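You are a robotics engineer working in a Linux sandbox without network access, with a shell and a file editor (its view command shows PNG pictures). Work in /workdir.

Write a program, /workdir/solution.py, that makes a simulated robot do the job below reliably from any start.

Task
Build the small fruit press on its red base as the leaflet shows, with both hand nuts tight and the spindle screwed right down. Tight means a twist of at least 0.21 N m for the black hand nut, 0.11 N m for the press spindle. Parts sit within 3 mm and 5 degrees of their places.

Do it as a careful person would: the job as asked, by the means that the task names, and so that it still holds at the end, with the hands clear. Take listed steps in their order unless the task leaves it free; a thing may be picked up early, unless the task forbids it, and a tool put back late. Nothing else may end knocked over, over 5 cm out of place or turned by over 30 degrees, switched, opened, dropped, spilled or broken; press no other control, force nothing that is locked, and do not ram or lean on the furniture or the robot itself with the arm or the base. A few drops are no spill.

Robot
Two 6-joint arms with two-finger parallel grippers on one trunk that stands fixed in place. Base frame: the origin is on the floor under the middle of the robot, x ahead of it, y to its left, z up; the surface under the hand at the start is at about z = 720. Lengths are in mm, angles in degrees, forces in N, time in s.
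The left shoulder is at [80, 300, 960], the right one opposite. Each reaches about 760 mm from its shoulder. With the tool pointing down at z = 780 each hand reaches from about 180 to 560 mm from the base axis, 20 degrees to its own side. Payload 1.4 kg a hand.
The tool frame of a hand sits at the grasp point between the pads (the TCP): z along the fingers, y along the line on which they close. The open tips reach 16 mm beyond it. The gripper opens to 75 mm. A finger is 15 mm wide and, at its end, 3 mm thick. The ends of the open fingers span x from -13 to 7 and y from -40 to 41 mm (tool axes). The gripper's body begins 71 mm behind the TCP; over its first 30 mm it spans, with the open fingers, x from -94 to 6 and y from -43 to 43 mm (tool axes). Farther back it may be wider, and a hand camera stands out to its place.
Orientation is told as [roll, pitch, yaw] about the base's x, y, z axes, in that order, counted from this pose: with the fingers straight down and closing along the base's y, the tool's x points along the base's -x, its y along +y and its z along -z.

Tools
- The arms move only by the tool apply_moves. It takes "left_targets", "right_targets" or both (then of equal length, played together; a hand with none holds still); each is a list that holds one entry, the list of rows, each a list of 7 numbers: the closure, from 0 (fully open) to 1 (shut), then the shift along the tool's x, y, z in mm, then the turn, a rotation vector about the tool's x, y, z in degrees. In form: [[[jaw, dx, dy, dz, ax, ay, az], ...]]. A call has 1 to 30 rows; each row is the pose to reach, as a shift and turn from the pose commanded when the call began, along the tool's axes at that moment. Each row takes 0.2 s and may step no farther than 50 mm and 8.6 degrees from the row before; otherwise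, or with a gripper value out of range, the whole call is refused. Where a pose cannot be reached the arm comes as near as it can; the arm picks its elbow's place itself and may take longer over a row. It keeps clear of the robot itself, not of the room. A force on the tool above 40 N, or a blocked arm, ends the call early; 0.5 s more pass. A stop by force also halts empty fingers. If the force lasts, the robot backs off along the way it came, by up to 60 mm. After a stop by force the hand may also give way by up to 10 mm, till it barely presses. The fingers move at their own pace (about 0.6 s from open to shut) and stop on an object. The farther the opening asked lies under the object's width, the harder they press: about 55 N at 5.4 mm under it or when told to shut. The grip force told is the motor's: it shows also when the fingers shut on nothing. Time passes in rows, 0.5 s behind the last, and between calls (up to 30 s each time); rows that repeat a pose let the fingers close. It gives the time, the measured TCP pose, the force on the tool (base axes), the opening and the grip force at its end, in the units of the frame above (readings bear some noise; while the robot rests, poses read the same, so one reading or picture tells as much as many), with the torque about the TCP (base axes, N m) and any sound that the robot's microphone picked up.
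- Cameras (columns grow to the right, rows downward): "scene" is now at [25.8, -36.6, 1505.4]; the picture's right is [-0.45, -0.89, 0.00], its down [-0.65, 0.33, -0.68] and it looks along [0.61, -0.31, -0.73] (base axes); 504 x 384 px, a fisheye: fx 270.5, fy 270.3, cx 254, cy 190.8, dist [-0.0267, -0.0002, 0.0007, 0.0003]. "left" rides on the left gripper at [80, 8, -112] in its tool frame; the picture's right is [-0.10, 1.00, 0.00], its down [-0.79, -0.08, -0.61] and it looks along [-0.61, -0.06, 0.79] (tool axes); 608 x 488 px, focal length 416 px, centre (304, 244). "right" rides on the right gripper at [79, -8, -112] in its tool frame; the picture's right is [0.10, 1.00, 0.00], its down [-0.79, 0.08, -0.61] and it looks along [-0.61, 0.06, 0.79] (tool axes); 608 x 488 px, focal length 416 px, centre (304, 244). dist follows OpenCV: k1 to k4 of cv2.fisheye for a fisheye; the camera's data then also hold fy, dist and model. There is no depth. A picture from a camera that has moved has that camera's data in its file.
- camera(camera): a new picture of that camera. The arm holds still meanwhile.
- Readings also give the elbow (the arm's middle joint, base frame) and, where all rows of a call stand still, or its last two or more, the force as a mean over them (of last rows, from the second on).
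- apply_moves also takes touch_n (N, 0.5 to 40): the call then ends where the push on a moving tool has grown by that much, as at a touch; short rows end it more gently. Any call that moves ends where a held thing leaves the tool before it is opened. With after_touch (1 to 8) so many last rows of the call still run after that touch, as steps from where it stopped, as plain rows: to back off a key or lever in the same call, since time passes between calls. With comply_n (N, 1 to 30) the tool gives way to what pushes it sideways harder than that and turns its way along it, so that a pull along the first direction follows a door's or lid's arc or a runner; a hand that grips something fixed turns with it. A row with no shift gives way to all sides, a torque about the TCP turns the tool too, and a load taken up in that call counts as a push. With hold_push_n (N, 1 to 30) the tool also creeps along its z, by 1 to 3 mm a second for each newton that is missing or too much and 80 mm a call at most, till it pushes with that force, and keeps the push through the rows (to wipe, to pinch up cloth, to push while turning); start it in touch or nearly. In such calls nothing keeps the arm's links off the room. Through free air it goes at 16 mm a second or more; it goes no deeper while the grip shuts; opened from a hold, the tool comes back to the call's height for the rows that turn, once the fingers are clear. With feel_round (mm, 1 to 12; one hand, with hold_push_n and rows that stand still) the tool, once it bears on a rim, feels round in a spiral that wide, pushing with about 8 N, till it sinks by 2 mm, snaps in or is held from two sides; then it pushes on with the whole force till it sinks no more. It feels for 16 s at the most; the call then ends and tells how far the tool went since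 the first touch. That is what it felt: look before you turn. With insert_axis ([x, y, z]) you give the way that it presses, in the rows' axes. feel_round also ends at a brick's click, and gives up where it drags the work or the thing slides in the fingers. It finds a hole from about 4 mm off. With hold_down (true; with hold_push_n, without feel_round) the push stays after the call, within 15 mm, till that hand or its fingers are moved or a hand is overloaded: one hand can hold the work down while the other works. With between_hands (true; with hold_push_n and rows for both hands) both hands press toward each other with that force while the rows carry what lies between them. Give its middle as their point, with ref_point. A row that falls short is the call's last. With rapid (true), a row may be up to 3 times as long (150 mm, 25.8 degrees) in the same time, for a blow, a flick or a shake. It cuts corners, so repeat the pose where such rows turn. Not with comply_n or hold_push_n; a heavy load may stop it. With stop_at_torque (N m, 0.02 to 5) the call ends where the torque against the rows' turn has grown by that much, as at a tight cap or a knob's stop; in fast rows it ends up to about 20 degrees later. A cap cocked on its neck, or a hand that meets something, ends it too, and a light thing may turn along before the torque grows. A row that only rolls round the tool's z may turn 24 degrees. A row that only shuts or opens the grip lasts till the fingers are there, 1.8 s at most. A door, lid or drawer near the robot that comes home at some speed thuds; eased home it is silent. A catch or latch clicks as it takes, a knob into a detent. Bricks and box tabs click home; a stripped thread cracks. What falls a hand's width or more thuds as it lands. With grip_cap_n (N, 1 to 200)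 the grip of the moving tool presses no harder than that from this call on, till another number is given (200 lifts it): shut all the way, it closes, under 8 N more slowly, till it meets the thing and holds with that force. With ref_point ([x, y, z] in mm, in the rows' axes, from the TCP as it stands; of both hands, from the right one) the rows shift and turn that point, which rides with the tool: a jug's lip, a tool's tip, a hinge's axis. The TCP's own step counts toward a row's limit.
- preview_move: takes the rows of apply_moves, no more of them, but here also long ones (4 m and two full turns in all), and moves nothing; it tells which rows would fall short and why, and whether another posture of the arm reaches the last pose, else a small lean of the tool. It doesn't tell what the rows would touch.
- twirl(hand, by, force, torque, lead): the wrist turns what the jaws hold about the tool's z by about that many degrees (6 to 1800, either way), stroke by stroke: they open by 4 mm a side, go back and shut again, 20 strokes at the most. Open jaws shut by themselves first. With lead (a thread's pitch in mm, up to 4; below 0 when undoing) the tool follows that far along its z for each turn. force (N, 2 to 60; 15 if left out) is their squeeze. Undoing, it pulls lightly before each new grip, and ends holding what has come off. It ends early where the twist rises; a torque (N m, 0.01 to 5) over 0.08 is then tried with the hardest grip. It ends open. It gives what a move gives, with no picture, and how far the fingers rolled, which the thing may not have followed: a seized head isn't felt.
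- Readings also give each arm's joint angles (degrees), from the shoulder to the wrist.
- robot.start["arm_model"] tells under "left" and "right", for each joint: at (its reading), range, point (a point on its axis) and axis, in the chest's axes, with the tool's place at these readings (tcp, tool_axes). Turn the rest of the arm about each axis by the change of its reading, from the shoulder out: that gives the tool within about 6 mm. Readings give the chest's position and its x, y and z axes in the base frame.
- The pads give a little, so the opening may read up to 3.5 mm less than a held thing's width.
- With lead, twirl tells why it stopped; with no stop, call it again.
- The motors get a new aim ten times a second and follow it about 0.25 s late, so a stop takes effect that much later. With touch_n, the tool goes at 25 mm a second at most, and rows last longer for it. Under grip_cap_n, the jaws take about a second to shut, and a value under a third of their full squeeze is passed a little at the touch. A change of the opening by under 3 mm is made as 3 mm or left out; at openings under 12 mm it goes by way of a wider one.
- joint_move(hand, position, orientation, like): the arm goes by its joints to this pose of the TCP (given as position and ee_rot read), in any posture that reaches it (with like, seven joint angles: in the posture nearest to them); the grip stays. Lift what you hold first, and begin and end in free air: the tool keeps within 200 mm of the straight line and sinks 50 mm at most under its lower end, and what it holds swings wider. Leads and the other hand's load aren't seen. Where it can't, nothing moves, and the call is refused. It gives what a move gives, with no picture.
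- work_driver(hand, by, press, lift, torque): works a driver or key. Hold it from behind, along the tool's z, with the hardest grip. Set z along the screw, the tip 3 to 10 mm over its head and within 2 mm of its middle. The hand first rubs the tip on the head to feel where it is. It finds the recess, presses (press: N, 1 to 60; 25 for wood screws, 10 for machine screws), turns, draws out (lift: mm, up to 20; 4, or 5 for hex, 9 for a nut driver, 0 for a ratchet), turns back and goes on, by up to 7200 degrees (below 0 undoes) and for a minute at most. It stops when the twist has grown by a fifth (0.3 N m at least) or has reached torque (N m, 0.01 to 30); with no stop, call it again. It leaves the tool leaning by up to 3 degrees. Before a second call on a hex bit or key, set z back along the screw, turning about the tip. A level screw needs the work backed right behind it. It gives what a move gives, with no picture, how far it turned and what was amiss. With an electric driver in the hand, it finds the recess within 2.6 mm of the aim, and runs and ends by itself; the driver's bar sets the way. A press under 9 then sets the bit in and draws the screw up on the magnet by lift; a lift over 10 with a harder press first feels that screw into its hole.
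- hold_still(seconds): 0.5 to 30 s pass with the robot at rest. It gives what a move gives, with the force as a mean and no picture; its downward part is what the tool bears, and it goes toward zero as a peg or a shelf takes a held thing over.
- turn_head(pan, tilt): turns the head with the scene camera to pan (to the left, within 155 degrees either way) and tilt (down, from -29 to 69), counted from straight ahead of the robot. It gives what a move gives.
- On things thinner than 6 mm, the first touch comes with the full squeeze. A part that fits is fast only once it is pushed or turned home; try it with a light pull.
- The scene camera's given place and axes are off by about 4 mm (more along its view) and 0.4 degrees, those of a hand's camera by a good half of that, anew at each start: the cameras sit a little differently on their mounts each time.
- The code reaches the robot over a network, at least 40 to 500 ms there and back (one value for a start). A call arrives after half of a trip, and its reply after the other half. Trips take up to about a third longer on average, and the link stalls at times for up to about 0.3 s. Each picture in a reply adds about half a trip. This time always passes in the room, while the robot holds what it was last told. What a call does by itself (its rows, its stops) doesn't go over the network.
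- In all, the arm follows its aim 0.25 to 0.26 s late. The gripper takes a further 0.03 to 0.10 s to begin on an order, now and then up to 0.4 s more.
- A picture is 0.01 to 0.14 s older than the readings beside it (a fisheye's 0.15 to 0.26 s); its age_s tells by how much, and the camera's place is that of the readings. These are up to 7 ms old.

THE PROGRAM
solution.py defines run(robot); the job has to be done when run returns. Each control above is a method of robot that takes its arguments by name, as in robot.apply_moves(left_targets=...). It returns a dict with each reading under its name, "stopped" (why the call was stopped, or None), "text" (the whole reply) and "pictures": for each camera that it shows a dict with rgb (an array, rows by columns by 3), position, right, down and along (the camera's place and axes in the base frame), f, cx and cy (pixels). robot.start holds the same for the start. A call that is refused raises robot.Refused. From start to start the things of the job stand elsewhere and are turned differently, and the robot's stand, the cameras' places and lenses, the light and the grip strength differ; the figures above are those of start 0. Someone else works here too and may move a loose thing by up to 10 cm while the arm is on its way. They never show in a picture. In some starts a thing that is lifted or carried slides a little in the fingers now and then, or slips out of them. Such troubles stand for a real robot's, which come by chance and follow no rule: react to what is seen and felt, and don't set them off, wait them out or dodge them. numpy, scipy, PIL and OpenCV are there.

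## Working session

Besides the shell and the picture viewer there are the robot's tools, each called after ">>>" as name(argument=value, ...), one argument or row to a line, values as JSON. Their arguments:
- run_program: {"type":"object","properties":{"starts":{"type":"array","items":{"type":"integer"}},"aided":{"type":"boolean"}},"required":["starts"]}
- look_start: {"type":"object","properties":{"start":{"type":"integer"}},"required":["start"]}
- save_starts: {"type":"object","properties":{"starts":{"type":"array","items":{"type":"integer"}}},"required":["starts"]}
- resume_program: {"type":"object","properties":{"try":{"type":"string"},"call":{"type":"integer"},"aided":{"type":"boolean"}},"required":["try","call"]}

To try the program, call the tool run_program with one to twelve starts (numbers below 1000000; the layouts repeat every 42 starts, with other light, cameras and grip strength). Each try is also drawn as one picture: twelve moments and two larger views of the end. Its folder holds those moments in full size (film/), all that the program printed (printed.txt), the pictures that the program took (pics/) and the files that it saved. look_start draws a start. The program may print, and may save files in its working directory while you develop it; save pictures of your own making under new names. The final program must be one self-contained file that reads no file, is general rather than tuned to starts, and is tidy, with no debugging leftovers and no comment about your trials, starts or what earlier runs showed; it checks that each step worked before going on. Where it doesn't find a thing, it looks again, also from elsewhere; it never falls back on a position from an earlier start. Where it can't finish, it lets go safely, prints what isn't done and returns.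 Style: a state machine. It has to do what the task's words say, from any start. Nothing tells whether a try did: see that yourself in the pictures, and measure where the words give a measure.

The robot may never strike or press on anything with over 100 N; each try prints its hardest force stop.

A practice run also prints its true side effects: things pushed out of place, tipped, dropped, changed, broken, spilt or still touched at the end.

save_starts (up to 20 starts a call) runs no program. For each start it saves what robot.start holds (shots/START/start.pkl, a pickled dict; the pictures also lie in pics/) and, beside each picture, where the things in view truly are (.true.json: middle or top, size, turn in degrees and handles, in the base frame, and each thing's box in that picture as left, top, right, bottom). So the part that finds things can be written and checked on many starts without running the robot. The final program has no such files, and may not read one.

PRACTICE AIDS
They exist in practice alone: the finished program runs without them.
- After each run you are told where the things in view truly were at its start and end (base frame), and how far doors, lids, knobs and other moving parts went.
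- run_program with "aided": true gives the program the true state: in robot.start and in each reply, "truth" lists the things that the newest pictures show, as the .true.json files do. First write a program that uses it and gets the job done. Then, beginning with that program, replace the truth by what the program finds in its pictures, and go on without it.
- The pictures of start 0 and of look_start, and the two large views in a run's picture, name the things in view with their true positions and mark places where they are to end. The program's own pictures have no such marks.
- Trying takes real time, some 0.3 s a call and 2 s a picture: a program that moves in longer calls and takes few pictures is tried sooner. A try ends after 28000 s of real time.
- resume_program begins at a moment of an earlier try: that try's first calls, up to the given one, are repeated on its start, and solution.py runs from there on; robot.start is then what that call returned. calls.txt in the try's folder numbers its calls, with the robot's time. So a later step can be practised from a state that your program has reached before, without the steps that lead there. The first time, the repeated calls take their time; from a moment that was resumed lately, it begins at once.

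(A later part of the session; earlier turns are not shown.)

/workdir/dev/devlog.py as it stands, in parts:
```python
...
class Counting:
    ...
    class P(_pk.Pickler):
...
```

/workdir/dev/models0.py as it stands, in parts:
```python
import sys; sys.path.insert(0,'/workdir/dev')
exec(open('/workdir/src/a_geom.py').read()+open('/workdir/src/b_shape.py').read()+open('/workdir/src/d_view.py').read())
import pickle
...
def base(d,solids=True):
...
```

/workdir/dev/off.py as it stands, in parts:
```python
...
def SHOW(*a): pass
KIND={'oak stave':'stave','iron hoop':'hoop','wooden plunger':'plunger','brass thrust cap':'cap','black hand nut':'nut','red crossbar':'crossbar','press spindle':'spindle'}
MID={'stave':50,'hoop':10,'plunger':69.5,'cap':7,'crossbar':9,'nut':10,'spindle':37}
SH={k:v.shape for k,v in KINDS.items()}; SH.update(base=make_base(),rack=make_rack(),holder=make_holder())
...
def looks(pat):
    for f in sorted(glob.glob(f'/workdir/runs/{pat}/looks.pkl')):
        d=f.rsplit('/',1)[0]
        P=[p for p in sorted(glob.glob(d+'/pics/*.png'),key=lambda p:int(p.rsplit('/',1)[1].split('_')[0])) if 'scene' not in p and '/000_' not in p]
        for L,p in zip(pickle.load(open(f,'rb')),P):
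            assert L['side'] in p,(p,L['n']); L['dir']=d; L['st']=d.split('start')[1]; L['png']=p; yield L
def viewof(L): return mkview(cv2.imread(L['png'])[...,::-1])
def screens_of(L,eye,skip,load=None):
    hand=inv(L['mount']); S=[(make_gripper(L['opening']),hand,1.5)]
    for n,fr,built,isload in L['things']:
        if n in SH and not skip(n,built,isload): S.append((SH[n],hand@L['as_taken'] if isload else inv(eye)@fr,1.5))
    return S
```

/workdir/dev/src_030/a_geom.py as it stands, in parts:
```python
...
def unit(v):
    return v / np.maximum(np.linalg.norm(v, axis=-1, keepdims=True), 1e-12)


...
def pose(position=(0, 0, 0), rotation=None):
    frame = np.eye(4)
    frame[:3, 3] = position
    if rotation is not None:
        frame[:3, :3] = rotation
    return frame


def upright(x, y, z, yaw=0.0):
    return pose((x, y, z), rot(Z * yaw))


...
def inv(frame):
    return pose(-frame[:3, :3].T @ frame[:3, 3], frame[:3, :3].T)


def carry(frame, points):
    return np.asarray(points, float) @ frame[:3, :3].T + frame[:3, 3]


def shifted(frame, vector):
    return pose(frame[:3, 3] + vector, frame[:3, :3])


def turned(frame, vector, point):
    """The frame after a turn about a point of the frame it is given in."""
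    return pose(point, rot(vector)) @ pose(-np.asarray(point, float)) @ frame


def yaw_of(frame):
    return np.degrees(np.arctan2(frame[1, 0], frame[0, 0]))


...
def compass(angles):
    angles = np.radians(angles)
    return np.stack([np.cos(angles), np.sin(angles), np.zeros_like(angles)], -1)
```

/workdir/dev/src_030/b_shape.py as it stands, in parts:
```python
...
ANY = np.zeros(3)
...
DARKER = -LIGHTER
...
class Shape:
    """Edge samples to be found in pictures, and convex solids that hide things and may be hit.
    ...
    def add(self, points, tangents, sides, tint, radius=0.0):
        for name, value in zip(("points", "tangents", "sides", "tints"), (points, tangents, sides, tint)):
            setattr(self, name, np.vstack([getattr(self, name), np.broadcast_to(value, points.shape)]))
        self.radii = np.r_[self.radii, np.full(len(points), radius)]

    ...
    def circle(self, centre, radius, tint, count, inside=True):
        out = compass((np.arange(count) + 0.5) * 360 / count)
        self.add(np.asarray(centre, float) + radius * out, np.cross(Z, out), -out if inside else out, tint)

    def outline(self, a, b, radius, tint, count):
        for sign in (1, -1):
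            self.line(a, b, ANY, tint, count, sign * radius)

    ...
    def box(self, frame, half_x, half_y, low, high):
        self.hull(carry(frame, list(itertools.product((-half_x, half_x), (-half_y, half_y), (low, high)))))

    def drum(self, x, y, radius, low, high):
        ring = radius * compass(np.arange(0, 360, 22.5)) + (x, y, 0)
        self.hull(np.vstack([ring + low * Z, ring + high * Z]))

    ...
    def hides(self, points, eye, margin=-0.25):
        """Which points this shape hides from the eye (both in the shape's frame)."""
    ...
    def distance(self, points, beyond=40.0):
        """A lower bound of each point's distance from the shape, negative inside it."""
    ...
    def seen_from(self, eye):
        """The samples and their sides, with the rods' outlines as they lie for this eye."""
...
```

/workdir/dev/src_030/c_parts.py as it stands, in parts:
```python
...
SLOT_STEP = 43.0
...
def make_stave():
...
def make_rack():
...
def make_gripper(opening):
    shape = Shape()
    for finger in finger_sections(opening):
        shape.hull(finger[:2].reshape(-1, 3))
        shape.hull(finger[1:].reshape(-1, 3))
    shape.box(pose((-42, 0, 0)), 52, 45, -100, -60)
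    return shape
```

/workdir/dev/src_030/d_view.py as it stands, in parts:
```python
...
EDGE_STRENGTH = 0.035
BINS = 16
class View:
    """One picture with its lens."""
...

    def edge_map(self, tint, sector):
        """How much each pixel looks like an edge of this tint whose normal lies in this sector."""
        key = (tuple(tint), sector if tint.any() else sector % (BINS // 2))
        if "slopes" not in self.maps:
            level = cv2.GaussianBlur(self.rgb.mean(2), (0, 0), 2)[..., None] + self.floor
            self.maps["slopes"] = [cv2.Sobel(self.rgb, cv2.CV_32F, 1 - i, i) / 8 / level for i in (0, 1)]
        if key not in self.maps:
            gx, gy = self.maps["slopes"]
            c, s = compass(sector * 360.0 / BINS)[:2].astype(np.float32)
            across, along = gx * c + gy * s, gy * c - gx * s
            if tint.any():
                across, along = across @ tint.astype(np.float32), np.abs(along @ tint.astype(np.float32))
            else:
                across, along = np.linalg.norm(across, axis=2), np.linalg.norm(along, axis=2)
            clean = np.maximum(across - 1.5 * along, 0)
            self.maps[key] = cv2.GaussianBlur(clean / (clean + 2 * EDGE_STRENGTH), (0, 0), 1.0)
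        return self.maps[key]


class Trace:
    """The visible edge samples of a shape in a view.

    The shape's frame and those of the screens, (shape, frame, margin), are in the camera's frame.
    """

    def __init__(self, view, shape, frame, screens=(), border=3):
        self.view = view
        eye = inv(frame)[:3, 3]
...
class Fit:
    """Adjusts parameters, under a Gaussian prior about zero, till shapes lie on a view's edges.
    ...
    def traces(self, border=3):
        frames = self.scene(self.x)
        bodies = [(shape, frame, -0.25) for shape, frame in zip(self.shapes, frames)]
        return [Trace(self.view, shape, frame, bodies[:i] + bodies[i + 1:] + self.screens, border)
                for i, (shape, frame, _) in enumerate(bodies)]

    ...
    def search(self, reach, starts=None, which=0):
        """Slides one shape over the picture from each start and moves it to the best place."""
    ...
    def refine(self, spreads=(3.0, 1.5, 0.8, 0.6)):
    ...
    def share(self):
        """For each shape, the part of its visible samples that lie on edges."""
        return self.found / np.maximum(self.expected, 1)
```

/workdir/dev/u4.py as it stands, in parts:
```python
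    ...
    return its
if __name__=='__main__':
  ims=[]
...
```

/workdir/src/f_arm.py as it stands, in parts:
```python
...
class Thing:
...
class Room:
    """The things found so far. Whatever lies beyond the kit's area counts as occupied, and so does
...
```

View /workdir/dev/m.png

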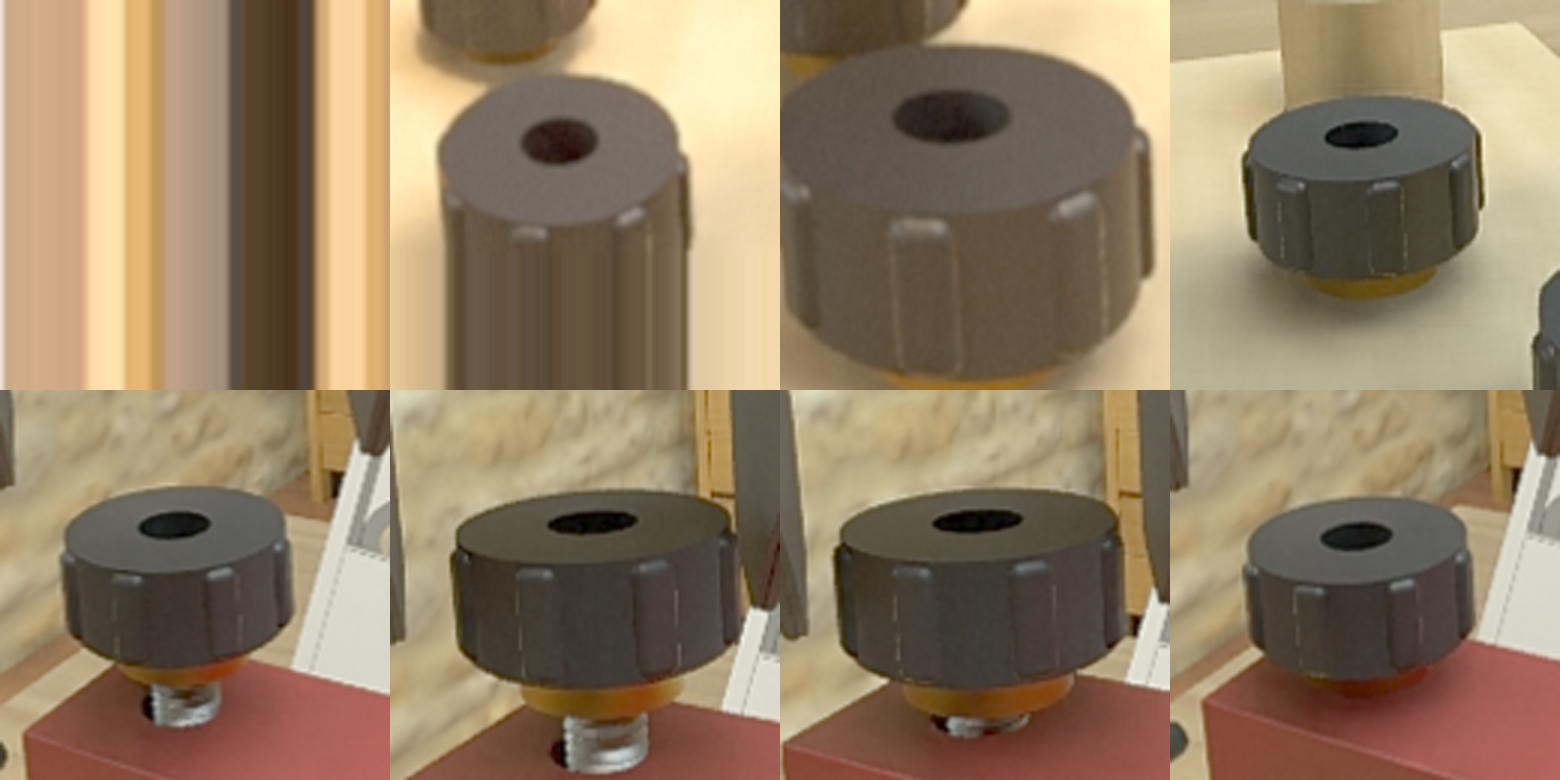

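```bash
cd /workdir/dev; cat > x1.py <<'E'
from off import *
def nut(r,lo=6,hi=20,h=5.1):
    s=Shape(); s.circle((0,0,lo),r,ANY,32); s.circle((0,0,hi),r,ANY,32); s.circle((0,0,hi),h,ANY,16); s.outline((0,0,lo),(0,0,hi),r+0.5,DARKER,5); s.drum(0,0,r,lo,hi); s.drum(0,0,11,0,6); return s
D=[]
for L in looks('030*'):
    eye=L['tool']@L['mount']
    for t in L['truth']:
        if 'nut' in t['name']:
            c=carry(inv(eye),np.array(t['centre']))
            if 100<c[2]<230 and not L['load'] and abs(c[0])<40 and abs(c[1])<0.45*c[2]: D.append((viewof(L),eye,np.array(t['centre'])-(0.3,1.3,10),screens_of(L,eye,lambda n,b,l:n=='nut')))
print(len(D)); D=D[::3]
for p in ((16,6,20),(15.5,6,20),(15,6,20),(15.5,5,20),(15,5,20),(15,4.5,20),(14.5,5,20)):
    R=[]
    for v,eye,c,S in D:
        f=Fit(v,[nut(*p)],lambda x:[inv(eye)@pose(c+x)],[4,4,4],S); f.search(12); f.refine((3,2)).refine(); R.append((f.x@unit(c-eye[:3,3]),f.x[2],f.share[0]))
    print(p,np.median(R,0),np.std(R,0))
E
python3 x1.py
```

```text
67
(16, 6, 20) [-0.33  1.16  0.89] [0.82 1.06 0.04]
(15.5, 6, 20) [-3.28  2.3   0.86] [1.05 0.92 0.04]
(15, 6, 20) [-5.84  3.08  0.81] [1.6  1.2  0.06]
(15.5, 5, 20) [-2.71  2.01  0.72] [2.74 1.19 0.06]
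(15, 5, 20) [-0.73  1.65  0.65] [2.95 1.25 0.05]
(15, 4.5, 20) [-3.36  2.1   0.65] [3.09 1.38 0.07]
(14.5, 5, 20) [-2.08  1.82  0.59] [2.11 1.22 0.08]
```

```bash
cd /workdir; python3 - <<'E'
def sub(f,a,b):
    s=open(f).read(); assert s.count(a)==1,(f,a,s.count(a)); open(f,'w').write(s.replace(a,b))
def cut(f,a,b,new):
    s=open(f).read(); i=s.index(a); j=s.index(b,i) if b else len(s); open(f,'w').write(s[:i]+new+s[j:])
cut('src/d_view.py','    def edge_map(','class Trace','''    def edges(self, c, s, tint=ANY):
        """How much each pixel looks like an edge of this tint whose normal is (c, s)."""
        if "slopes" not in self.maps:
            level = cv2.GaussianBlur(self.rgb.mean(2), (0, 0), 2)[..., None] + self.floor
            self.maps["slopes"] = [cv2.Sobel(self.rgb, cv2.CV_32F, 1 - i, i) / 8 / level for i in (0, 1)]
        gx, gy = self.maps["slopes"]
        across, along = gx * c + gy * s, gy * c - gx * s
        if tint.any():
            across, along = across @ tint.astype(np.float32), np.abs(along @ tint.astype(np.float32))
        else:
            across, along = np.linalg.norm(across, axis=2), np.linalg.norm(along, axis=2)
        clean = np.maximum(across - 1.5 * along, 0)
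        return clean / (clean + 2 * EDGE_STRENGTH)

    def edge_map(self, tint, sector):
        key = (tuple(tint), sector if tint.any() else sector % (BINS // 2))
        if key not in self.maps:
            normal = compass(sector * 360.0 / BINS)[:2].astype(np.float32)
            self.maps[key] = cv2.GaussianBlur(self.edges(*normal, tint), (0, 0), 1.0)
        return self.maps[key]


''')
E
cat > src/j_survey.py <<'E'
# ---------------------------------------------------------------- finding the parts on the table

CELL = 2.5
LOOKOUT = np.array([-5500.0, 0, 8300])


class Shot:
    """A hand camera's view from a known place, with what hides parts of it."""

    def __init__(self, view, eye, screens):
        self.view, self.eye, self.hand = view, eye, screens[0]
        pixels = np.stack(np.meshgrid(np.arange(view.width), np.arange(view.height)), -1)
        self.rays = ((pixels - view.centre) / view.focal).astype(np.float32)
        coarse = self.rays[2::4, 2::4]
        far = 900 * np.c_[coarse.reshape(-1, 2), np.ones(coarse.size // 2)]
        hidden = np.any([shape.hides(carry(inv(at), far), inv(at)[:3, 3], 2.5) for shape, at, _ in screens], 0)
        self.free = cv2.resize(1 - hidden.reshape(coarse.shape[:2]).astype(np.float32), (view.width, view.height))
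        self.maps = {}

    def edges_along(self, way):
        """How much each pixel lies near an edge that runs this way in the room."""
        if way not in self.maps:
            x, y, z = (np.array(way) @ self.eye[:3, :3]).astype(np.float32)
            run = unit(np.stack([x, y]) - self.rays * z)
            found = cv2.dilate(self.view.edges(run[..., 1:], -run[..., :1]), np.ones((3, 3)))
            self.maps[way] = cv2.GaussianBlur(found, (0, 0), 1.2) * self.free
        return self.maps[way]

    def rectify(self, picture, corner, size):
        """The picture as it falls on a level grid with its first cell at this corner."""
        (fx, fy), (cx, cy), back = self.view.focal, self.view.centre, inv(self.eye)
        mapping = [[fx, 0, cx], [0, fy, cy], [0, 0, 1]] @ np.c_[CELL * back[:3, 1], CELL * back[:3, 0], carry(back, corner)]
        return cv2.warpPerspective(picture, mapping, size[::-1], flags=cv2.INTER_LINEAR | cv2.WARP_INVERSE_MAP)


class Survey:
    """Seeks shapes over a grid of places on the table, in several shots at once."""

    SIZE, RIM = (216, 352), 60

    def __init__(self, room, shots):
        self.room, self.shots = room, shots
        self.corner = room.base.frame[:3, 3] + (-265, -520, 0)
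        self.cells = self.corner + CELL * np.stack([*np.indices(self.SIZE), np.zeros(self.SIZE)], -1)
        self.layers = {}

    def layer(self, height, way):
        """For each cell at this height, how well the shots agree on an edge there that runs this way."""
        if (height, way) not in self.layers:
            grid = self.corner + (-CELL * self.RIM, -CELL * self.RIM, height), tuple(np.add(self.SIZE, 2 * self.RIM))
            edges = sum(shot.rectify(shot.edges_along(way), *grid) for shot in self.shots)
            self.layers[height, way] = edges / (0.3 + sum(shot.rectify(shot.free, *grid) for shot in self.shots))
        return self.layers[height, way]

    def scores(self, shape, rest):
        """The mean edge response of the shape, resting like this, at each cell."""
        eye = carry(inv(rest), LOOKOUT)
        points = shape.seen_from(eye)[0]
        seen = ~shape.hides(points, eye)
        points, tangents = carry(rest, points[seen]), shape.tangents[seen] @ rest[:3, :3].T
        ways = WAYS[np.abs(tangents @ WAYS.T).argmax(1)]
        total = np.zeros(self.SIZE, np.float32)
        for (i, j, k), way in zip(np.round(points / CELL).astype(int) + (self.RIM, self.RIM, 0), ways):
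            total += self.layer(k * CELL, tuple(way))[i:i + self.SIZE[0], j:j + self.SIZE[1]]
        return total / len(points)

    def candidates(self, shape, rests, count):
        """The likeliest frames of the shape, leaving out the places of the things that are known."""
        best, choice = np.zeros(self.SIZE), np.zeros(self.SIZE, int)
        for index, rest in enumerate(rests):
            scores = self.scores(shape, rest)
            choice[scores > best] = index
            best = np.maximum(best, scores)
        self.layers.clear()
        frames = []
        for i, j in sorted(np.argwhere(best == cv2.dilate(best, np.ones((9, 9)))), key=lambda at: -best[tuple(at)]):
            frame = pose(self.cells[i, j]) @ rests[choice[i, j]]
            if not any(overlap(shape, frame, thing) for thing in self.room.things):
                frames.append(frame)
                LOG('   cand', frame[:3, 3], yaw_of(frame), best[i, j])
            if len(frames) == count:
                break
        return frames

    def examine(self, shape, frame, paint=None, others=()):
        """Fits the shape in each shot. Gives how well it is borne out, from 0 to 1, and its frame."""
        found, expected, moves, painted = 0, 0, np.zeros(4), 0
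        for shot in self.shots:
            back = inv(shot.eye)
            screens = [shot.hand] + [(thing.shape, back @ thing.frame, 1.5) for thing in (*self.room.things, *others)]
            fit = Fit(shot.view, [shape], lambda x: [back @ nudged(frame, x)], [2.5, 2.5, 1.5, 1.5], screens)
            if len(fit.traces()[0].points) >= 10:
                trace = fit.refine((2.5, 1.2, 0.7)).traces()[0]
                found, expected, moves = found + fit.found[0], expected + fit.expected[0], moves + fit.found[0] * fit.x
                if paint and len(trace.points):
                    colours = shot.view.colours(trace.pixels + 2.5 * trace.normals)
                    painted += fit.expected[0] * paint(*(colours / shot.view.rgb.mean()).T).mean()
        LOG('   exam', frame[:3, 3], found, expected, painted / max(expected, 1))
        if paint and painted < 0.5 * expected:
            found = 0
        return found / (expected + 12), nudged(frame, moves / max(found, 1))

    def find(self, shape, rests, paint, count, least=0.62):
        """The frames of up to count things of this shape."""
        rated = [self.examine(shape, frame, paint) for frame in self.candidates(shape, rests, count + 5)]
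        return [frame for merit, frame in sorted(rated, key=lambda pair: -pair[0]) if merit > least][:count]


WAYS = np.vstack([compass(np.arange(0, 180, 22.5)), unit(compass(np.arange(0, 360, 45.0)) + Z), Z])


def nudged(frame, x):
    return shifted(turned(frame, x[3] * Z, frame[:3, 3]), x[:3])


def overlap(shape, frame, thing):
    return (thing.shape.distance(carry(inv(thing.frame) @ frame, shape.points[::2])) < -2).mean() > 0.08


def dark(r, g, b):
    return g < 0.75


def red(r, g, b):
    return r > 1.6 * g


def yellow(r, g, b):
    return (b < 0.6 * g) & (g > 0.45) & (r < 2 * g)


def make_full_rack():
    shape, stave = make_rack(), make_stave()
    for slot in SLOTS:
        shape.add(carry(slot, stave.points), stave.tangents, stave.sides, ANY)
        shape.box(slot, 5.9, 15.45, 0, 97)
    return shape


SLOTS = [pose((SLOT_STEP * slot, 0, 8)) for slot in range(-2, 3)]


E
cat > dev/x2.py <<'E'
from off import *
import time
def load(st,tag='start'):
    S=[s for s in pickle.load(open(f'/workdir/runs/{st}/shots.pkl','rb')) if s['tag']==tag and s['side']!='scene']
    room=Room(Thing('base',SH['base'],upright(475,-59,720))); shots=[]; T=[]
    for s in S:
        sc=[(make_gripper(s['opening']),inv(s['mount']),1.5)]+[(t.shape,inv(s['eye'])@t.frame,1.5) for t in room.things]
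        shots.append(Shot(View(s['pic']),s['eye'],sc)); T+=s['truth']
    return room,shots,T
if __name__=='__main__':
  V='v' in sys.argv
  if V:
    def LOG(*a): print(*a)
  for st in sys.argv[1].split(','):
    t0=time.time(); room,shots,T=load('030_start'+st); sv=Survey(room,shots); out=[]
    up=lambda zs,yaws:[upright(0,0,z,y) for z in zs for y in yaws]
    for name,shape,rests,paint,n in (('rack',make_full_rack(),up([0],range(-90,90,3)),None,2),('crossbar',SH['crossbar'],up([0],np.arange(0,180,2.)),red,1),('hoop',SH['hoop'],up([0],[0]),dark,1),('plunger',SH['plunger'],up([0],[0]),None,1),('spindle',SH['spindle'],up([6],range(0,180,15)),dark,1),('nut',SH['nut'],up([0,6],[0]),dark,2),('cap',SH['cap'],up([0,6],[0]),yellow,1)):
        if V: print(name,time.time()-t0)
        C=sv.candidates(shape,rests,n+5); R=[sv.examine(shape,f,paint) for f in C]; o=sorted(range(len(R)),key=lambda i:-R[i][0]); E=[]
        for i in o[:n]:
            f=R[i][1]; room.things.append(Thing(name,shape,f)); k='stave' if name=='rack' else name; c=carry(f,(MID[k]+8*(name=='rack'))*Z)
            TT=[t['centre']-c for t in T if KIND.get(t['name'])==k]; E.append(int(min(np.linalg.norm(TT,axis=1))) if TT else -1)
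        out.append(f"{name[:4]} {o[:n]} {[round(R[i][0],2) for i in o[:n+1]]} e{E}".replace('np.float64',''))
    print(st,int(time.time()-t0),' | '.join(out),flush=True)
E
cd dev; python3 x2.py 7,11,5 2>&1 | tail -30
```

```text
7 7 rack [3, 0] [(0.84), (0.82), (0.74)] e[2, 2] | cros [0] [(0.98), (0.62)] e[2] | hoop [0] [(0.81), (0.0)] e[3] | plun [0] [(0.75), (0.4)] e[3] | spin [0] [(0.74), (0.0)] e[-1] | nut [0, 1] [(0.85), (0.81), (0.59)] e[2, 2] | cap [0] [(0.85), 0.0] e[2]
11 7 rack [0, 2] [(0.8), (0.75), (0.73)] e[1, 3] | cros [0] [(0.97), (0.0)] e[1] | hoop [0] [(0.8), (0.0)] e[4] | plun [0] [(0.78), (0.35)] e[4] | spin [0] [(0.0), (0.0)] e[-1] | nut [1, 0] [(0.87), (0.82), (0.0)] e[1, 1] | cap [0] [(0.85), (0.58)] e[2]
5 7 rack [0, 3] [(0.86), (0.77), (0.73)] e[2, 1] | cros [0] [(0.97), (0.56)] e[2] | hoop [0] [(0.8), (0.0)] e[3] | plun [0] [(0.74), (0.47)] e[2] | spin [0] [(0.82), (0.0)] e[-1] | nut [1, 0] [(0.88), (0.88), (0.51)] e[1, 2] | cap [0] [(0.91), (0.56)] e[2]
```

```bash
cd /workdir/dev; python3 x2.py 11 v 2>&1 | sed -n '/^rack/,/^crossbar/p;/^spindle/,/^nut/p' | cut -c1-150; grep OVERVIEW ../runs/030_start11/log.txt | head -1; python3 x2.py 6,8,9,10,12,13,14,15
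```

```text
rack 0.21740508079528809
crossbar 3.2870616912841797
spindle 5.411596775054932
nut 6.04139518737793
74 OVERVIEW [('cap', 435, 240, 733, -92, 0), ('crossbar', 325, 3, 729, -91, 0), ('hoop', 391, -383, 730, -93, 0), ('nut', 494, 225, 736, -92, 0), ('nut', 553, 247, 736, -92, 0), ('plunger', 542, -409, 789, -87, 0), ('stave', 344, -226, 778, -7, 0), ('stave', 387, -232, 778, -7, 0), ('stave', 423, 111, 778, 4, 0), ('stave', 430, -237, 778, -7, 0), ('stave', 466, 114, 778, 4, 0), ('stave', 472, -243, 778, -7, 0), ('stave', 509, 116, 778, 4, 0), ('stave', 515, -248, 778, -7, 0), ('stave', 552, 119, 778, 4, 0), ('stave', 595, 122, 778, 4, 0)]
6 6 rack [0, 4] [(0.83), (0.78), (0.74)] e[2, 2] | cros [0] [(0.98), (0.0)] e[2] | hoop [0] [(0.82), (0.0)] e[3] | plun [0] [(0.77), (0.41)] e[3] | spin [0] [(0.71), (0.0)] e[-1] | nut [0, 1] [(0.9), (0.88), (0.0)] e[2, 1] | cap [1] [(0.88), (0.57)] e[2]
8 6 rack [0, 1] [(0.85), (0.79), (0.73)] e[2, 2] | cros [0] [(0.98), (0.55)] e[2] | hoop [0] [(0.81), (0.0)] e[4] | plun [0] [(0.77), (0.4)] e[3] | spin [0] [(0.89), (0.0)] e[-1] | nut [1, 0] [(0.89), (0.89), (0.0)] e[2, 1] | cap [0] [(0.91), (0.0)] e[2]
9 6 rack [0, 3] [(0.85), (0.82), (0.73)] e[2, 3] | cros [0] [(0.98), (0.55)] e[2] | hoop [0] [(0.8), (0.0)] e[4] | plun [0] [(0.81), (0.35)] e[4] | spin [0] [(0.87), (0.0)] e[-1] | nut [1, 0] [(0.92), (0.87), 0.0] e[1, 1] | cap [0] [(0.91), 0.0] e[2]
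10 7 rack [0, 3] [(0.86), (0.83), (0.76)] e[2, 2] | cros [0] [(0.98), (0.54)] e[1] | hoop [0] [(0.81), (0.0)] e[3] | plun [0] [(0.76), (0.42)] e[3] | spin [0] [(0.82), (0.0)] e[-1] | nut [1, 0] [(0.9), (0.89), (0.0)] e[1, 2] | cap [0] [(0.9), (0.0)] e[2]
12 6 rack [0, 3] [(0.87), (0.81), (0.75)] e[1, 2] | cros [0] [(0.98), (0.56)] e[1] | hoop [0] [(0.81), (0.0)] e[3] | plun [0] [(0.76), (0.33)] e[2] | spin [0] [(0.82), (0.41)] e[-1] | nut [1, 0] [(0.9), (0.88), (0.0)] e[2, 2] | cap [0] [(0.91), (0.22)] e[2]
13 6 rack [0, 3] [(0.8), (0.79), (0.73)] e[1, 3] | cros [0] [(0.98), (0.57)] e[2] | hoop [0] [(0.82), (0.0)] e[3] | plun [0] [(0.76), (0.41)] e[3] | spin [0] [(0.85), (0.26)] e[-1] | nut [1, 0] [(0.88), (0.84), 0.0] e[2, 2] | cap [1] [(0.89), (0.54)] e[5]
14 6 rack [0, 3] [(0.84), (0.81), (0.75)] e[2, 2] | cros [0] [(0.98), (0.55)] e[2] | hoop [0] [(0.8), (0.0)] e[4] | plun [0] [(0.79), (0.45)] e[3] | spin [3] [(0.39), (0.29)] e[-1] | nut [0, 1] [(0.87), (0.83), (0.0)] e[1, 1] | cap [0] [(0.91), (0.59)] e[1]
15 6 rack [0, 3] [(0.81), (0.81), (0.74)] e[2, 2] | cros [0] [(0.97), (0.53)] e[1] | hoop [0] [(0.82), (0.0)] e[3] | plun [0] [(0.76), (0.44)] e[3] | spin [5] [(0.37), (0.0)] e[-1] | nut [1, 0] [(0.88), (0.83), (0.63)] e[1, 1] | cap [0] [(0.89), (0.53)] e[2]
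```

```bash
cd /workdir/dev; sed -i 's/    def LOG(\*a): print(\*a)/    import core; core.LOG=print/' x2.py; for s in 11 14; do python3 x2.py $s v 2>&1 | sed -n '/^spindle/,/^nut/p' | cut -c1-150; done;  python3 x2.py 11 v 2>&1 | sed -n '/^rack/,/^crossbar/p'; python3 - <<'E'
import pickle,cv2,numpy as np
ims=[]
for st in (11,14,15):
    S=pickle.load(open(f'/workdir/runs/030_start{st}/shots.pkl','rb')); ims.append(cv2.resize(np.ascontiguousarray(S[1]['pic']['rgb'][::-1,::-1,::-1][60:300,200:440]),None,fx=2,fy=2))
cv2.imwrite('/workdir/dev/m.png',np.hstack(ims))
E
```

```text
spindle 5.1042516231536865
   cand [570.  238.5 726. ] 165.0 0.3190189599990845
   cand [505.  253.5 726. ] 165.0 0.3160388171672821
   cand [ 465. -279.  726.] 14.999999999999998 0.30477744340896606
   cand [447.5  61.  726. ] 14.999999999999998 0.303340345621109
   cand [447.5 143.5 726. ] 90.0 0.302951455116272
   cand [255.   43.5 726. ] 90.0 0.30088338255882263
   exam [570.  238.5 726. ] 88 168 0.1742220133667502
   exam [505.  253.5 726. ] 49 134 0.29850746268656714
   exam [ 465. -279.  726.] 32 103 0.21359223300970873
   exam [447.5  61.  726. ] 93 235 0.41011005135730005
   exam [447.5 143.5 726. ] 32 85 0.1820806100217865
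   exam [255.   43.5 726. ] 25 149 0.21918480929775738
nut 5.7027740478515625
spindle 5.021739482879639
   cand [ 547.5 -221.5  726. ] 0.0 0.3877754509449005
   cand [ 575. -229.  726.] 165.0 0.36987563967704773
   cand [535.  118.5 726. ] 29.999999999999996 0.3690682351589203
   cand [505.  113.5 726. ] 59.99999999999999 0.36718255281448364
   cand [492.5 223.5 726. ] 165.0 0.3613004684448242
   cand [ 512.5 -276.5  726. ] 14.999999999999998 0.3573671579360962
   exam [ 547.5 -221.5  726. ] 39 89 0.24495921194397413
   exam [ 575. -229.  726.] 33 59 0.3220338983050847
   exam [535.  118.5 726. ] 8 16 1.0
   exam [505.  113.5 726. ] 27 58 0.6551724137931034
   exam [492.5 223.5 726. ] 56 154 0.07792207792207792
   exam [ 512.5 -276.5  726. ] 50 83 0.2638888888888889
nut 5.538917541503906
rack 0.18951797485351562
   cand [510.  118.5 720. ] 3.0000000000000004 0.3561877906322479
   cand [465.  113.5 720. ] 3.0000000000000004 0.33479413390159607
   cand [ 427.5 -239.   720. ] -6.000000000000001 0.32154250144958496
   cand [422.5 111.  720. ] 3.0000000000000004 0.29415759444236755
   cand [522.5  88.5 720. ] 3.0000000000000004 0.2879129946231842
   cand [550. 121. 720.] 6.000000000000001 0.28696510195732117
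   cand [482.5  86.  720. ] 3.0000000000000004 0.2848711311817169
   exam [510.  118.5 720. ] 641 792 0.0
   exam [465.  113.5 720. ] 601 961 0.0
   exam [ 427.5 -239.   720. ] 714 942 0.0
   exam [422.5 111.  720. ] 536 1086 0.0
   exam [522.5  88.5 720. ] 214 526 0.0
   exam [550. 121. 720.] 455 615 0.0
   exam [482.5  86.  720. ] 267 728 0.0
crossbar 3.0595834255218506
```

View /workdir/dev/m.png

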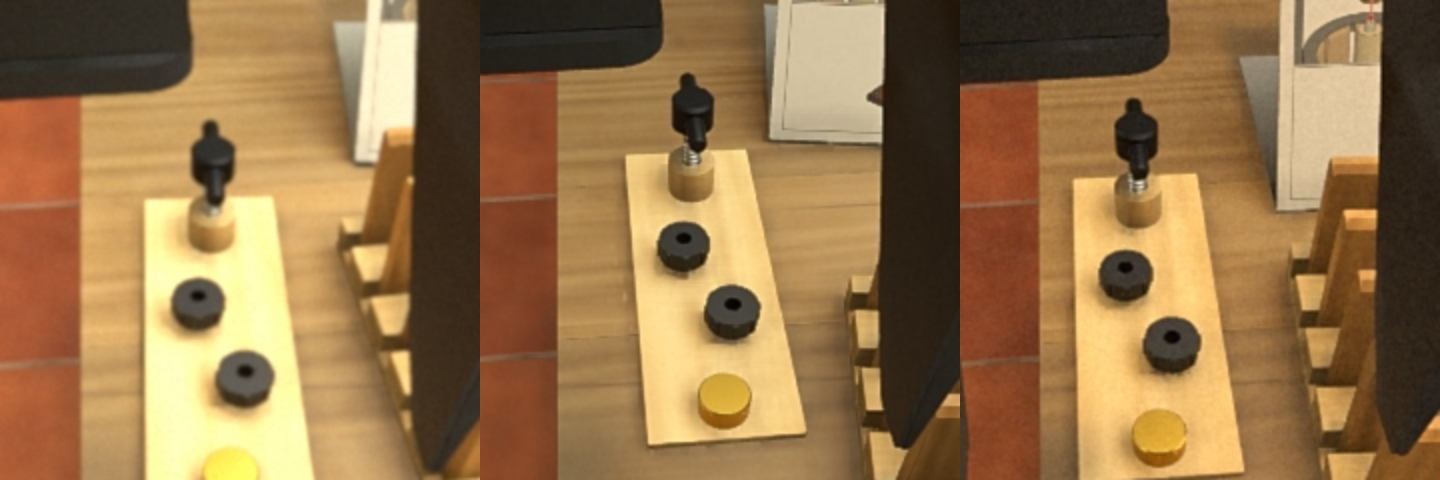

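```bash
cd /workdir; python3 - <<'E'
import re,glob,numpy as np
np.set_printoptions(precision=2,suppress=True,linewidth=200)
D={}
for f in glob.glob('runs/030*/log.txt'):
    for l in open(f):
        if ' CHECK ' in l:
            k=l.split()[2]; v=[float(x) for x in re.findall(r'-?\d+\.?\d*',l.split(k,1)[1])]; D.setdefault(k,[]).append(v)
for k,v in D.items():
    v=np.array(v); print(k,len(v)); print(' min',v.min(0)); print(' med',np.median(v,0)); print(' max',v.max(0))
v=np.array(D['stave']); print(v[np.argsort(v[:,7])][:5]); print(v[np.argsort(-np.abs(v[:,:3]).max(1))][:6])
D={}
for f in glob.glob('runs/030*/log.txt'):
    L=open(f).read().split('\n')
    for i,l in enumerate(L):
        if '   fit ' in l and 'CHECK' not in ' '.join(L[i:i+3]):
            k=l.split()[2]; v=[float(x) for x in re.findall(r'-?\d+\.?\d*',l.split(k,1)[1])]; D.setdefault(k,[]).append(v)
for k,v in D.items():
    v=np.array(v); print('take',k,len(v),np.percentile(v[:,7],[0,5,20,50]),np.percentile(v[:,6],[0,5,20,50]),'z',v[:,2].mean().round(2),v[:,2].std().round(2))
E
```

```text
stave 108
 min [-1.68 -1.65 -1.7  -0.33 -0.89 -1.18 29.    0.54]
 med [-0.33 -0.15  0.47  0.05  0.2  -0.01 57.    0.95]
 max [ 1.03  1.52  1.68  0.87  0.89  1.25 80.    1.  ]
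hoop 9
 min [-1.61 -2.31 -1.05 -0.15 -0.23  0.   67.    0.89]
 med [-0.24 -0.81 -0.29 -0.02 -0.06  0.   78.    0.94]
 max [ 1.11  0.25 -0.01  0.07  0.06  0.   82.    0.99]
plunger 8
 min [-2.48 -1.36  2.02 -0.02 -0.1  -0.   60.    0.85]
 med [ -0.38  -0.6    2.46   0.05  -0.02   0.   103.5    0.91]
 max [  0.52   1.07   3.45   0.15   0.04   0.01 113.     0.97]
cap 7
 min [-0.72 -0.13  0.23 -0.47 -0.39  0.   37.    0.87]
 med [ 0.68  0.38  0.47 -0.05  0.49  0.   42.    0.9 ]
 max [ 0.91  0.85  1.39  0.34  0.99  0.   48.    1.  ]
crossbar 7
 min [-2.42 -1.86 -1.74 -0.04 -0.01 -0.62 76.    0.89]
 med [-1.41 -1.02 -1.04  0.15  0.18 -0.21 78.    0.93]
 max [-0.12  1.32 -0.52  1.05  0.36  0.21 83.    0.98]
[[ 0.6  -1.64 -1.7   0.37  0.84  0.14 29.    0.54]
 [-0.15 -0.17  0.26  0.16  0.44 -0.41 48.    0.79]
 [ 0.36 -0.13  0.4   0.06 -0.02 -0.83 57.    0.8 ]
 [-0.18 -0.07  0.91  0.7   0.08  0.09 49.    0.83]
 [-0.54 -0.11  0.79  0.58  0.33  0.32 48.    0.83]]
[[ 0.6  -1.64 -1.7   0.37  0.84  0.14 29.    0.54]
 [-1.68 -0.03  1.42 -0.12  0.21  0.03 61.    1.  ]
 [-0.19 -0.87  1.68  0.63  0.05 -0.08 56.    0.9 ]
 [-0.29 -0.85  1.66  0.75  0.07  0.06 57.    0.95]
 [-0.4  -1.65 -1.1  -0.13  0.36  0.41 51.    0.85]
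 [-0.3   1.52  1.1  -0.22  0.19 -0.39 58.    1.  ]]
take stave 218 [0.72 0.83 0.92 0.97] [30. 34. 39. 58.] z 0.06 0.54
take hoop 22 [0.82 0.84 0.87 0.91] [64.  65.1 69.2 84.5] z 0.68 1.13
take plunger 33 [0.21 0.43 0.63 0.91] [24.  38.4 48.4 86. ] z 0.76 0.94
take cap 16 [0.86 0.89 0.93 0.97] [51.  52.5 55.  57.5] z -0.1 0.64
take crossbar 22 [0.84 0.86 0.9  0.97] [ 96.   99.1 102.  104. ] z -0.53 0.49
take nut 24 [0.73 0.78 0.83 0.84] [55.   58.15 61.2  63.  ] z 0.0 0.56
```

```bash
cd /workdir/dev; python3 - <<'E'
from off import *
for st in ('7','9','12'):
    seen={}
    for L in looks('030_start'+st):
        for t in L['truth']:
            if t['name'] in KIND and 'stave' not in t['name'] and not L['load']: seen.setdefault(t['name'],set()).add((*t['centre'],*t['foot_top_z'],t['tilt']))
    for k,v in seen.items(): print(st,k,sorted(v,key=lambda a:a[2])[:1],sorted(v,key=lambda a:a[2])[-2:] if 'nut' not in k else sorted(v,key=lambda a:a[2])[2:4])
E
```

```text
7 brass thrust cap [(334.0, 250.0, 733.0, 726.0, 740.0, 0)] [(334.0, 250.0, 733.0, 726.0, 740.0, 0), (478.0, -56.0, 883.0, 876.0, 890.0, 0)]
7 iron hoop [(408.0, -373.0, 730.0, 720.0, 740.0, 0)] [(408.0, -373.0, 730.0, 720.0, 740.0, 0), (477.0, -57.0, 838.0, 828.0, 849.0, 0)]
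7 wooden plunger [(615.0, -364.0, 789.0, 720.0, 859.0, 0)] [(477.0, -57.0, 815.0, 746.0, 885.0, 0), (478.0, -57.0, 815.0, 746.0, 885.0, 0)]
7 red crossbar [(329.0, -54.0, 729.0, 720.0, 738.0, 0)] [(474.0, -57.0, 904.0, 895.0, 913.0, 0), (477.0, -58.0, 944.0, 934.0, 953.0, 0)]
7 black hand nut [(391.0, 227.0, 736.0, 726.0, 746.0, 0)] [(475.0, 47.0, 923.0, 913.0, 933.0, 0), (475.0, 47.0, 924.0, 914.0, 934.0, 0)]
9 brass thrust cap [(372.0, 214.0, 733.0, 726.0, 740.0, 0)] [(372.0, 214.0, 733.0, 726.0, 740.0, 0), (477.0, -56.0, 883.0, 876.0, 890.0, 0)]
9 iron hoop [(373.0, -399.0, 730.0, 720.0, 740.0, 0)] [(373.0, -399.0, 730.0, 720.0, 740.0, 0), (477.0, -57.0, 838.0, 828.0, 849.0, 0)]
9 wooden plunger [(582.0, -363.0, 789.0, 720.0, 859.0, 0)] [(477.0, -58.0, 815.0, 746.0, 885.0, 0), (477.0, -57.0, 815.0, 746.0, 885.0, 0)]
9 red crossbar [(309.0, -98.0, 729.0, 720.0, 738.0, 0)] [(475.0, -57.0, 904.0, 895.0, 913.0, 0), (473.0, -60.0, 941.0, 932.0, 950.0, 0)]
9 black hand nut [(432.0, 202.0, 736.0, 726.0, 746.0, 0)] [(475.0, 47.0, 923.0, 913.0, 933.0, 0), (475.0, 47.0, 925.0, 915.0, 935.0, 0)]
12 brass thrust cap [(367.0, 210.0, 733.0, 726.0, 740.0, 0)] [(367.0, 210.0, 733.0, 726.0, 740.0, 0), (478.0, -57.0, 883.0, 876.0, 890.0, 0)]
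12 iron hoop [(375.0, -381.0, 730.0, 720.0, 740.0, 0)] [(375.0, -381.0, 730.0, 720.0, 740.0, 0), (477.0, -58.0, 838.0, 828.0, 849.0, 0)]
12 wooden plunger [(632.0, -374.0, 789.0, 720.0, 859.0, 0)] [(632.0, -374.0, 789.0, 720.0, 859.0, 0), (477.0, -57.0, 815.0, 746.0, 885.0, 0)]
12 red crossbar [(336.0, -60.0, 729.0, 720.0, 738.0, 0)] [(475.0, -57.0, 904.0, 895.0, 913.0, 0), (476.0, -59.0, 944.0, 934.0, 953.0, 0)]
12 black hand nut [(480.0, 244.0, 736.0, 726.0, 746.0, 0)] [(481.0, 244.0, 736.0, 726.0, 746.0, 0), (475.0, 47.0, 923.0, 913.0, 933.0, 0)]
```

```bash
cd /workdir/dev; python3 - <<'E'
from off import *
S=set(); N=set(); P={}
for L in looks('030*'):
    for t in L['truth']:
        if L['load']: continue
        if 'stave' in t['name'] and 744<t['foot_top_z'][0]<748 and t['tilt']<3: S.add((L['st'],*t['centre']))
        if 'nut' in t['name'] and t['centre'][2]>900: N.add(tuple(t['centre'][:2]))
        if t['name'] not in KIND: P.setdefault(t['name'],set()).add(tuple(t['centre']))
print(sorted(N)); A=np.array([s[1:] for s in S]); a=np.round(np.degrees(np.arctan2(A[:,1]+58,A[:,0]-475))/36)%10
M=np.array([A[a==k].mean(0) for k in range(10)]); c=M.mean(0); print(c,np.linalg.norm((M-c)[:,:2],axis=1)); print(M); print({k:list(v)[:2] for k,v in P.items() if 'post' in k or 'base' in k})
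E
grep -E "landed|turned" ../runs/030_start12/log.txt; cat ../start0/pics/*.json | head -c 600; ls ../start0 ../start0/pics
```

```text
[(475.0, -163.0), (475.0, 47.0)]
[475.03 -58.15 796.  ] [63.97 63.73 64.3  64.05 64.21 63.9  64.15 63.94 63.99 63.93]
[[ 539.    -58.09  796.  ]
 [ 526.7   -20.85  796.  ]
 [ 494.91    3.    796.  ]
 [ 455.13    2.73  796.  ]
 [ 423.18  -20.27  796.  ]
 [ 411.12  -58.31  796.  ]
 [ 423.23  -96.    796.  ]
 [ 455.4  -119.    796.  ]
 [ 494.8  -119.    796.  ]
 [ 526.79  -95.67  796.  ]]
{}
1955   landed [0. 0.] [-1.21 -1.44  7.76 -0.61  0.12 -0.57] [ 0.5 -1.1  2.3]
1968   turned 6.77 pulled [   0.33   -0.14    8.     -0.58    0.32 -140.57] [-2.3  0.  -5.2]
2290   landed [0. 0.] [-0.05 -0.68  8.23 -0.11 -0.19 -0.81] [ 2.1 -1.1  7.6]
2302   turned 7.77 pulled [   0.89   -0.53    8.66   -0.45    0.13 -140.6 ] [-2.3 -1.3 -6.8]
{"position": [227.4, 307.0, 1142.2], "right": [0.1037, 0.9946, -0.0046], "down": [0.7847, -0.0789, 0.6149], "along": [0.6112, -0.0673, -0.7886], "f": 415.7, "cx": 304.0, "cy": 244.0, "age_s": 0.047}{"position": [202.6, -188.9, 1143.8], "right": [-0.0938, 0.9956, 0.0091], "down": [0.7858, 0.0684, 0.6148], "along": [0.6114, 0.0648, -0.7887], "f": 415.7, "cx": 304.0, "cy": 244.0, "age_s": 0.041}{"position": [25.8, -36.6, 1505.4], "right": [-0.4543, -0.8908, 0.0], "down": [-0.6507, 0.3318, -0.683], "along": [0.6084, -0.3103, -0.7304], "f": 270.5, "cx": 254.0, "cy": 190.8, "fy": 270.3, "dist": [-0.../start0:
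pics

../start0/pics:
000_left.json
000_left.png
000_right.json
000_right.png
000_scene.json
000_scene.png
```

```bash
cd /workdir/dev; cat dims.py; head -30 parts_p.py
```

```text
from models0 import *
def fit_dims(builder,d,free,items,spreads=(2,1.5,1,0.8,0.6,0.6),sig=(50,50,50,30,30,30),pri=3.,verbose=True):
    """items: [view, frame(cam<-body), screens, optional basis(6xk, body-frame twists)]; frames are updated in place"""
    d=dict(d)
    for sp in spreads:
        S=builder(d); Sd=[builder({**d,k:d[k]+0.05},False) for k in free]
        H=np.eye(len(free))/pri**2; g=np.zeros(len(free)); keep=[]; tot=[0,0]; rr=[]
        for it in items:
            v,F,scr=it[:3]; Bs=it[3] if len(it)>3 else np.eye(6)
            t=Trace(v,S,F,scr); t.scan(2.5*sp+1)
            if len(t.points)<5: continue
            pl,w=t.match(np.zeros(len(t.points)),sp); tot[0]+=(w>0.3).sum(); tot[1]+=len(w); rr+=list(pl[w>0.3]); w=w/(2*sp)**2
            eye=inv(F)[:3,3]
            Jd=np.array([((v.project(carry(F,s.seen_from(eye)[0][t.index]))-t.pixels)*t.normals).sum(1)/0.05 for s in Sd]).T
            if Bs.shape[1]:
                Jp=np.array([t.offsets(F@twist(0.01*e))/0.01 for e in Bs.T]).T
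                A=np.linalg.inv(Jp.T@(Jp*w[:,None])+np.diag((Bs.T@np.array(sig,float))**-2.)); Bm=Jp.T@(Jd*w[:,None]); a=Jp.T@(w*pl)
                H-=Bm.T@A@Bm; g-=Bm.T@A@a; keep.append((it,A,Bm,a,Bs))
            H+=Jd.T@(Jd*w[:,None]); g+=Jd.T@(w*pl)
        dd=np.linalg.solve(H,g)
        for it,A,Bm,a,Bs in keep: it[1]=it[1]@twist(Bs@(A@(a-Bm@dd)))
        for k,x in zip(free,dd): d[k]+=x
    if verbose: print({k:round(float(d[k]),2) for k in free},'share',round(tot[0]/tot[1],2),'rms',round(float(np.std(rr)),2))
    return d
# parameterised part models for fitting dimensions
def G(d): return type('o',(),d)
PD=dict(
 stave=dict(t=6,w=15.5,h=100,bx=2.5,bz=94.5,fz=1.5),
 hoop=dict(ro=76.5,h=20,ri=60,zf=16,rs=72),
 plunger=dict(r=52,z0=2,z1=13,z2=15,r2=50,rs=12,zs=127,rp=6,h=139,rt=5),
 cap=dict(r=15,h=14,rt=14.3,z1=13.3),
 nut=dict(r=15.3,h=20,rt=15,z0=6,rb=10,rh=5),
 bar=dict(l=122,w=17,h=18,rh=5.5,rc=6),
 spindle=dict(h=74,r=14,z0=54,rs=6,zb=64,rb=6,l=36),
 holder=dict(r=15,h=26),
 rack=dict(l=105,w=22,h=26,zf=8,g=7,wb=22))
def p_stave(d,solids=True):
    g=G(d); s=Shape()
    for a in (1,-1):
        for b in (1,-1):
            s.line((a*g.t,b*g.w,g.fz),(a*g.t,b*g.w,g.bz),ANY,ANY,18)
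            s.line((a*g.t,b*g.w,g.bz),(a*g.bx,b*g.w,g.h),ANY,ANY,2)
        s.line((a*g.t,-g.w,g.bz),(a*g.t,g.w,g.bz),ANY,ANY,8); s.line((a*g.bx,-g.w,g.h),(a*g.bx,g.w,g.h),ANY,ANY,8); s.line((-g.bx,a*g.w,g.h),(g.bx,a*g.w,g.h),ANY,ANY,2)
    if solids: s.hull([(a*x,b*g.w,z) for a in (1,-1) for b in (1,-1) for x,z in ((g.t,0),(g.t,g.bz),(g.bx,g.h))])
    return s
def p_hoop(d,solids=True):
    g=G(d); s=Shape()
    s.circle((0,0,g.h),g.ro,ANY,60); s.circle((0,0,0),g.ro,ANY,60); s.circle((0,0,g.h),g.ri,ANY,60,False); s.circle((0,0,g.zf),g.ri,ANY,60,False); s.circle((0,0,0),g.rs,ANY,60,False)
    if solids: s.tube(g.ri,g.ro,g.zf,g.h); s.tube(g.rs,g.ro,0,g.h)
    return s
def p_plunger(d,solids=True):
    g=G(d); s=Shape()
    s.circle((0,0,g.z0),g.r,ANY,48); s.circle((0,0,g.z1),g.r,ANY,48); s.circle((0,0,g.z2),g.r2,ANY,48); s.circle((0,0,g.z2),g.rs,ANY,16); s.outline((0,0,g.z2),(0,0,g.zs),g.rs,ANY,24); s.circle((0,0,g.zs),g.rs,ANY,20)
    s.circle((0,0,g.zs),g.rp,ANY,12); s.outline((0,0,g.zs),(0,0,g.h),g.rp,ANY,4); s.circle((0,0,g.h),g.rt,ANY,12)
```

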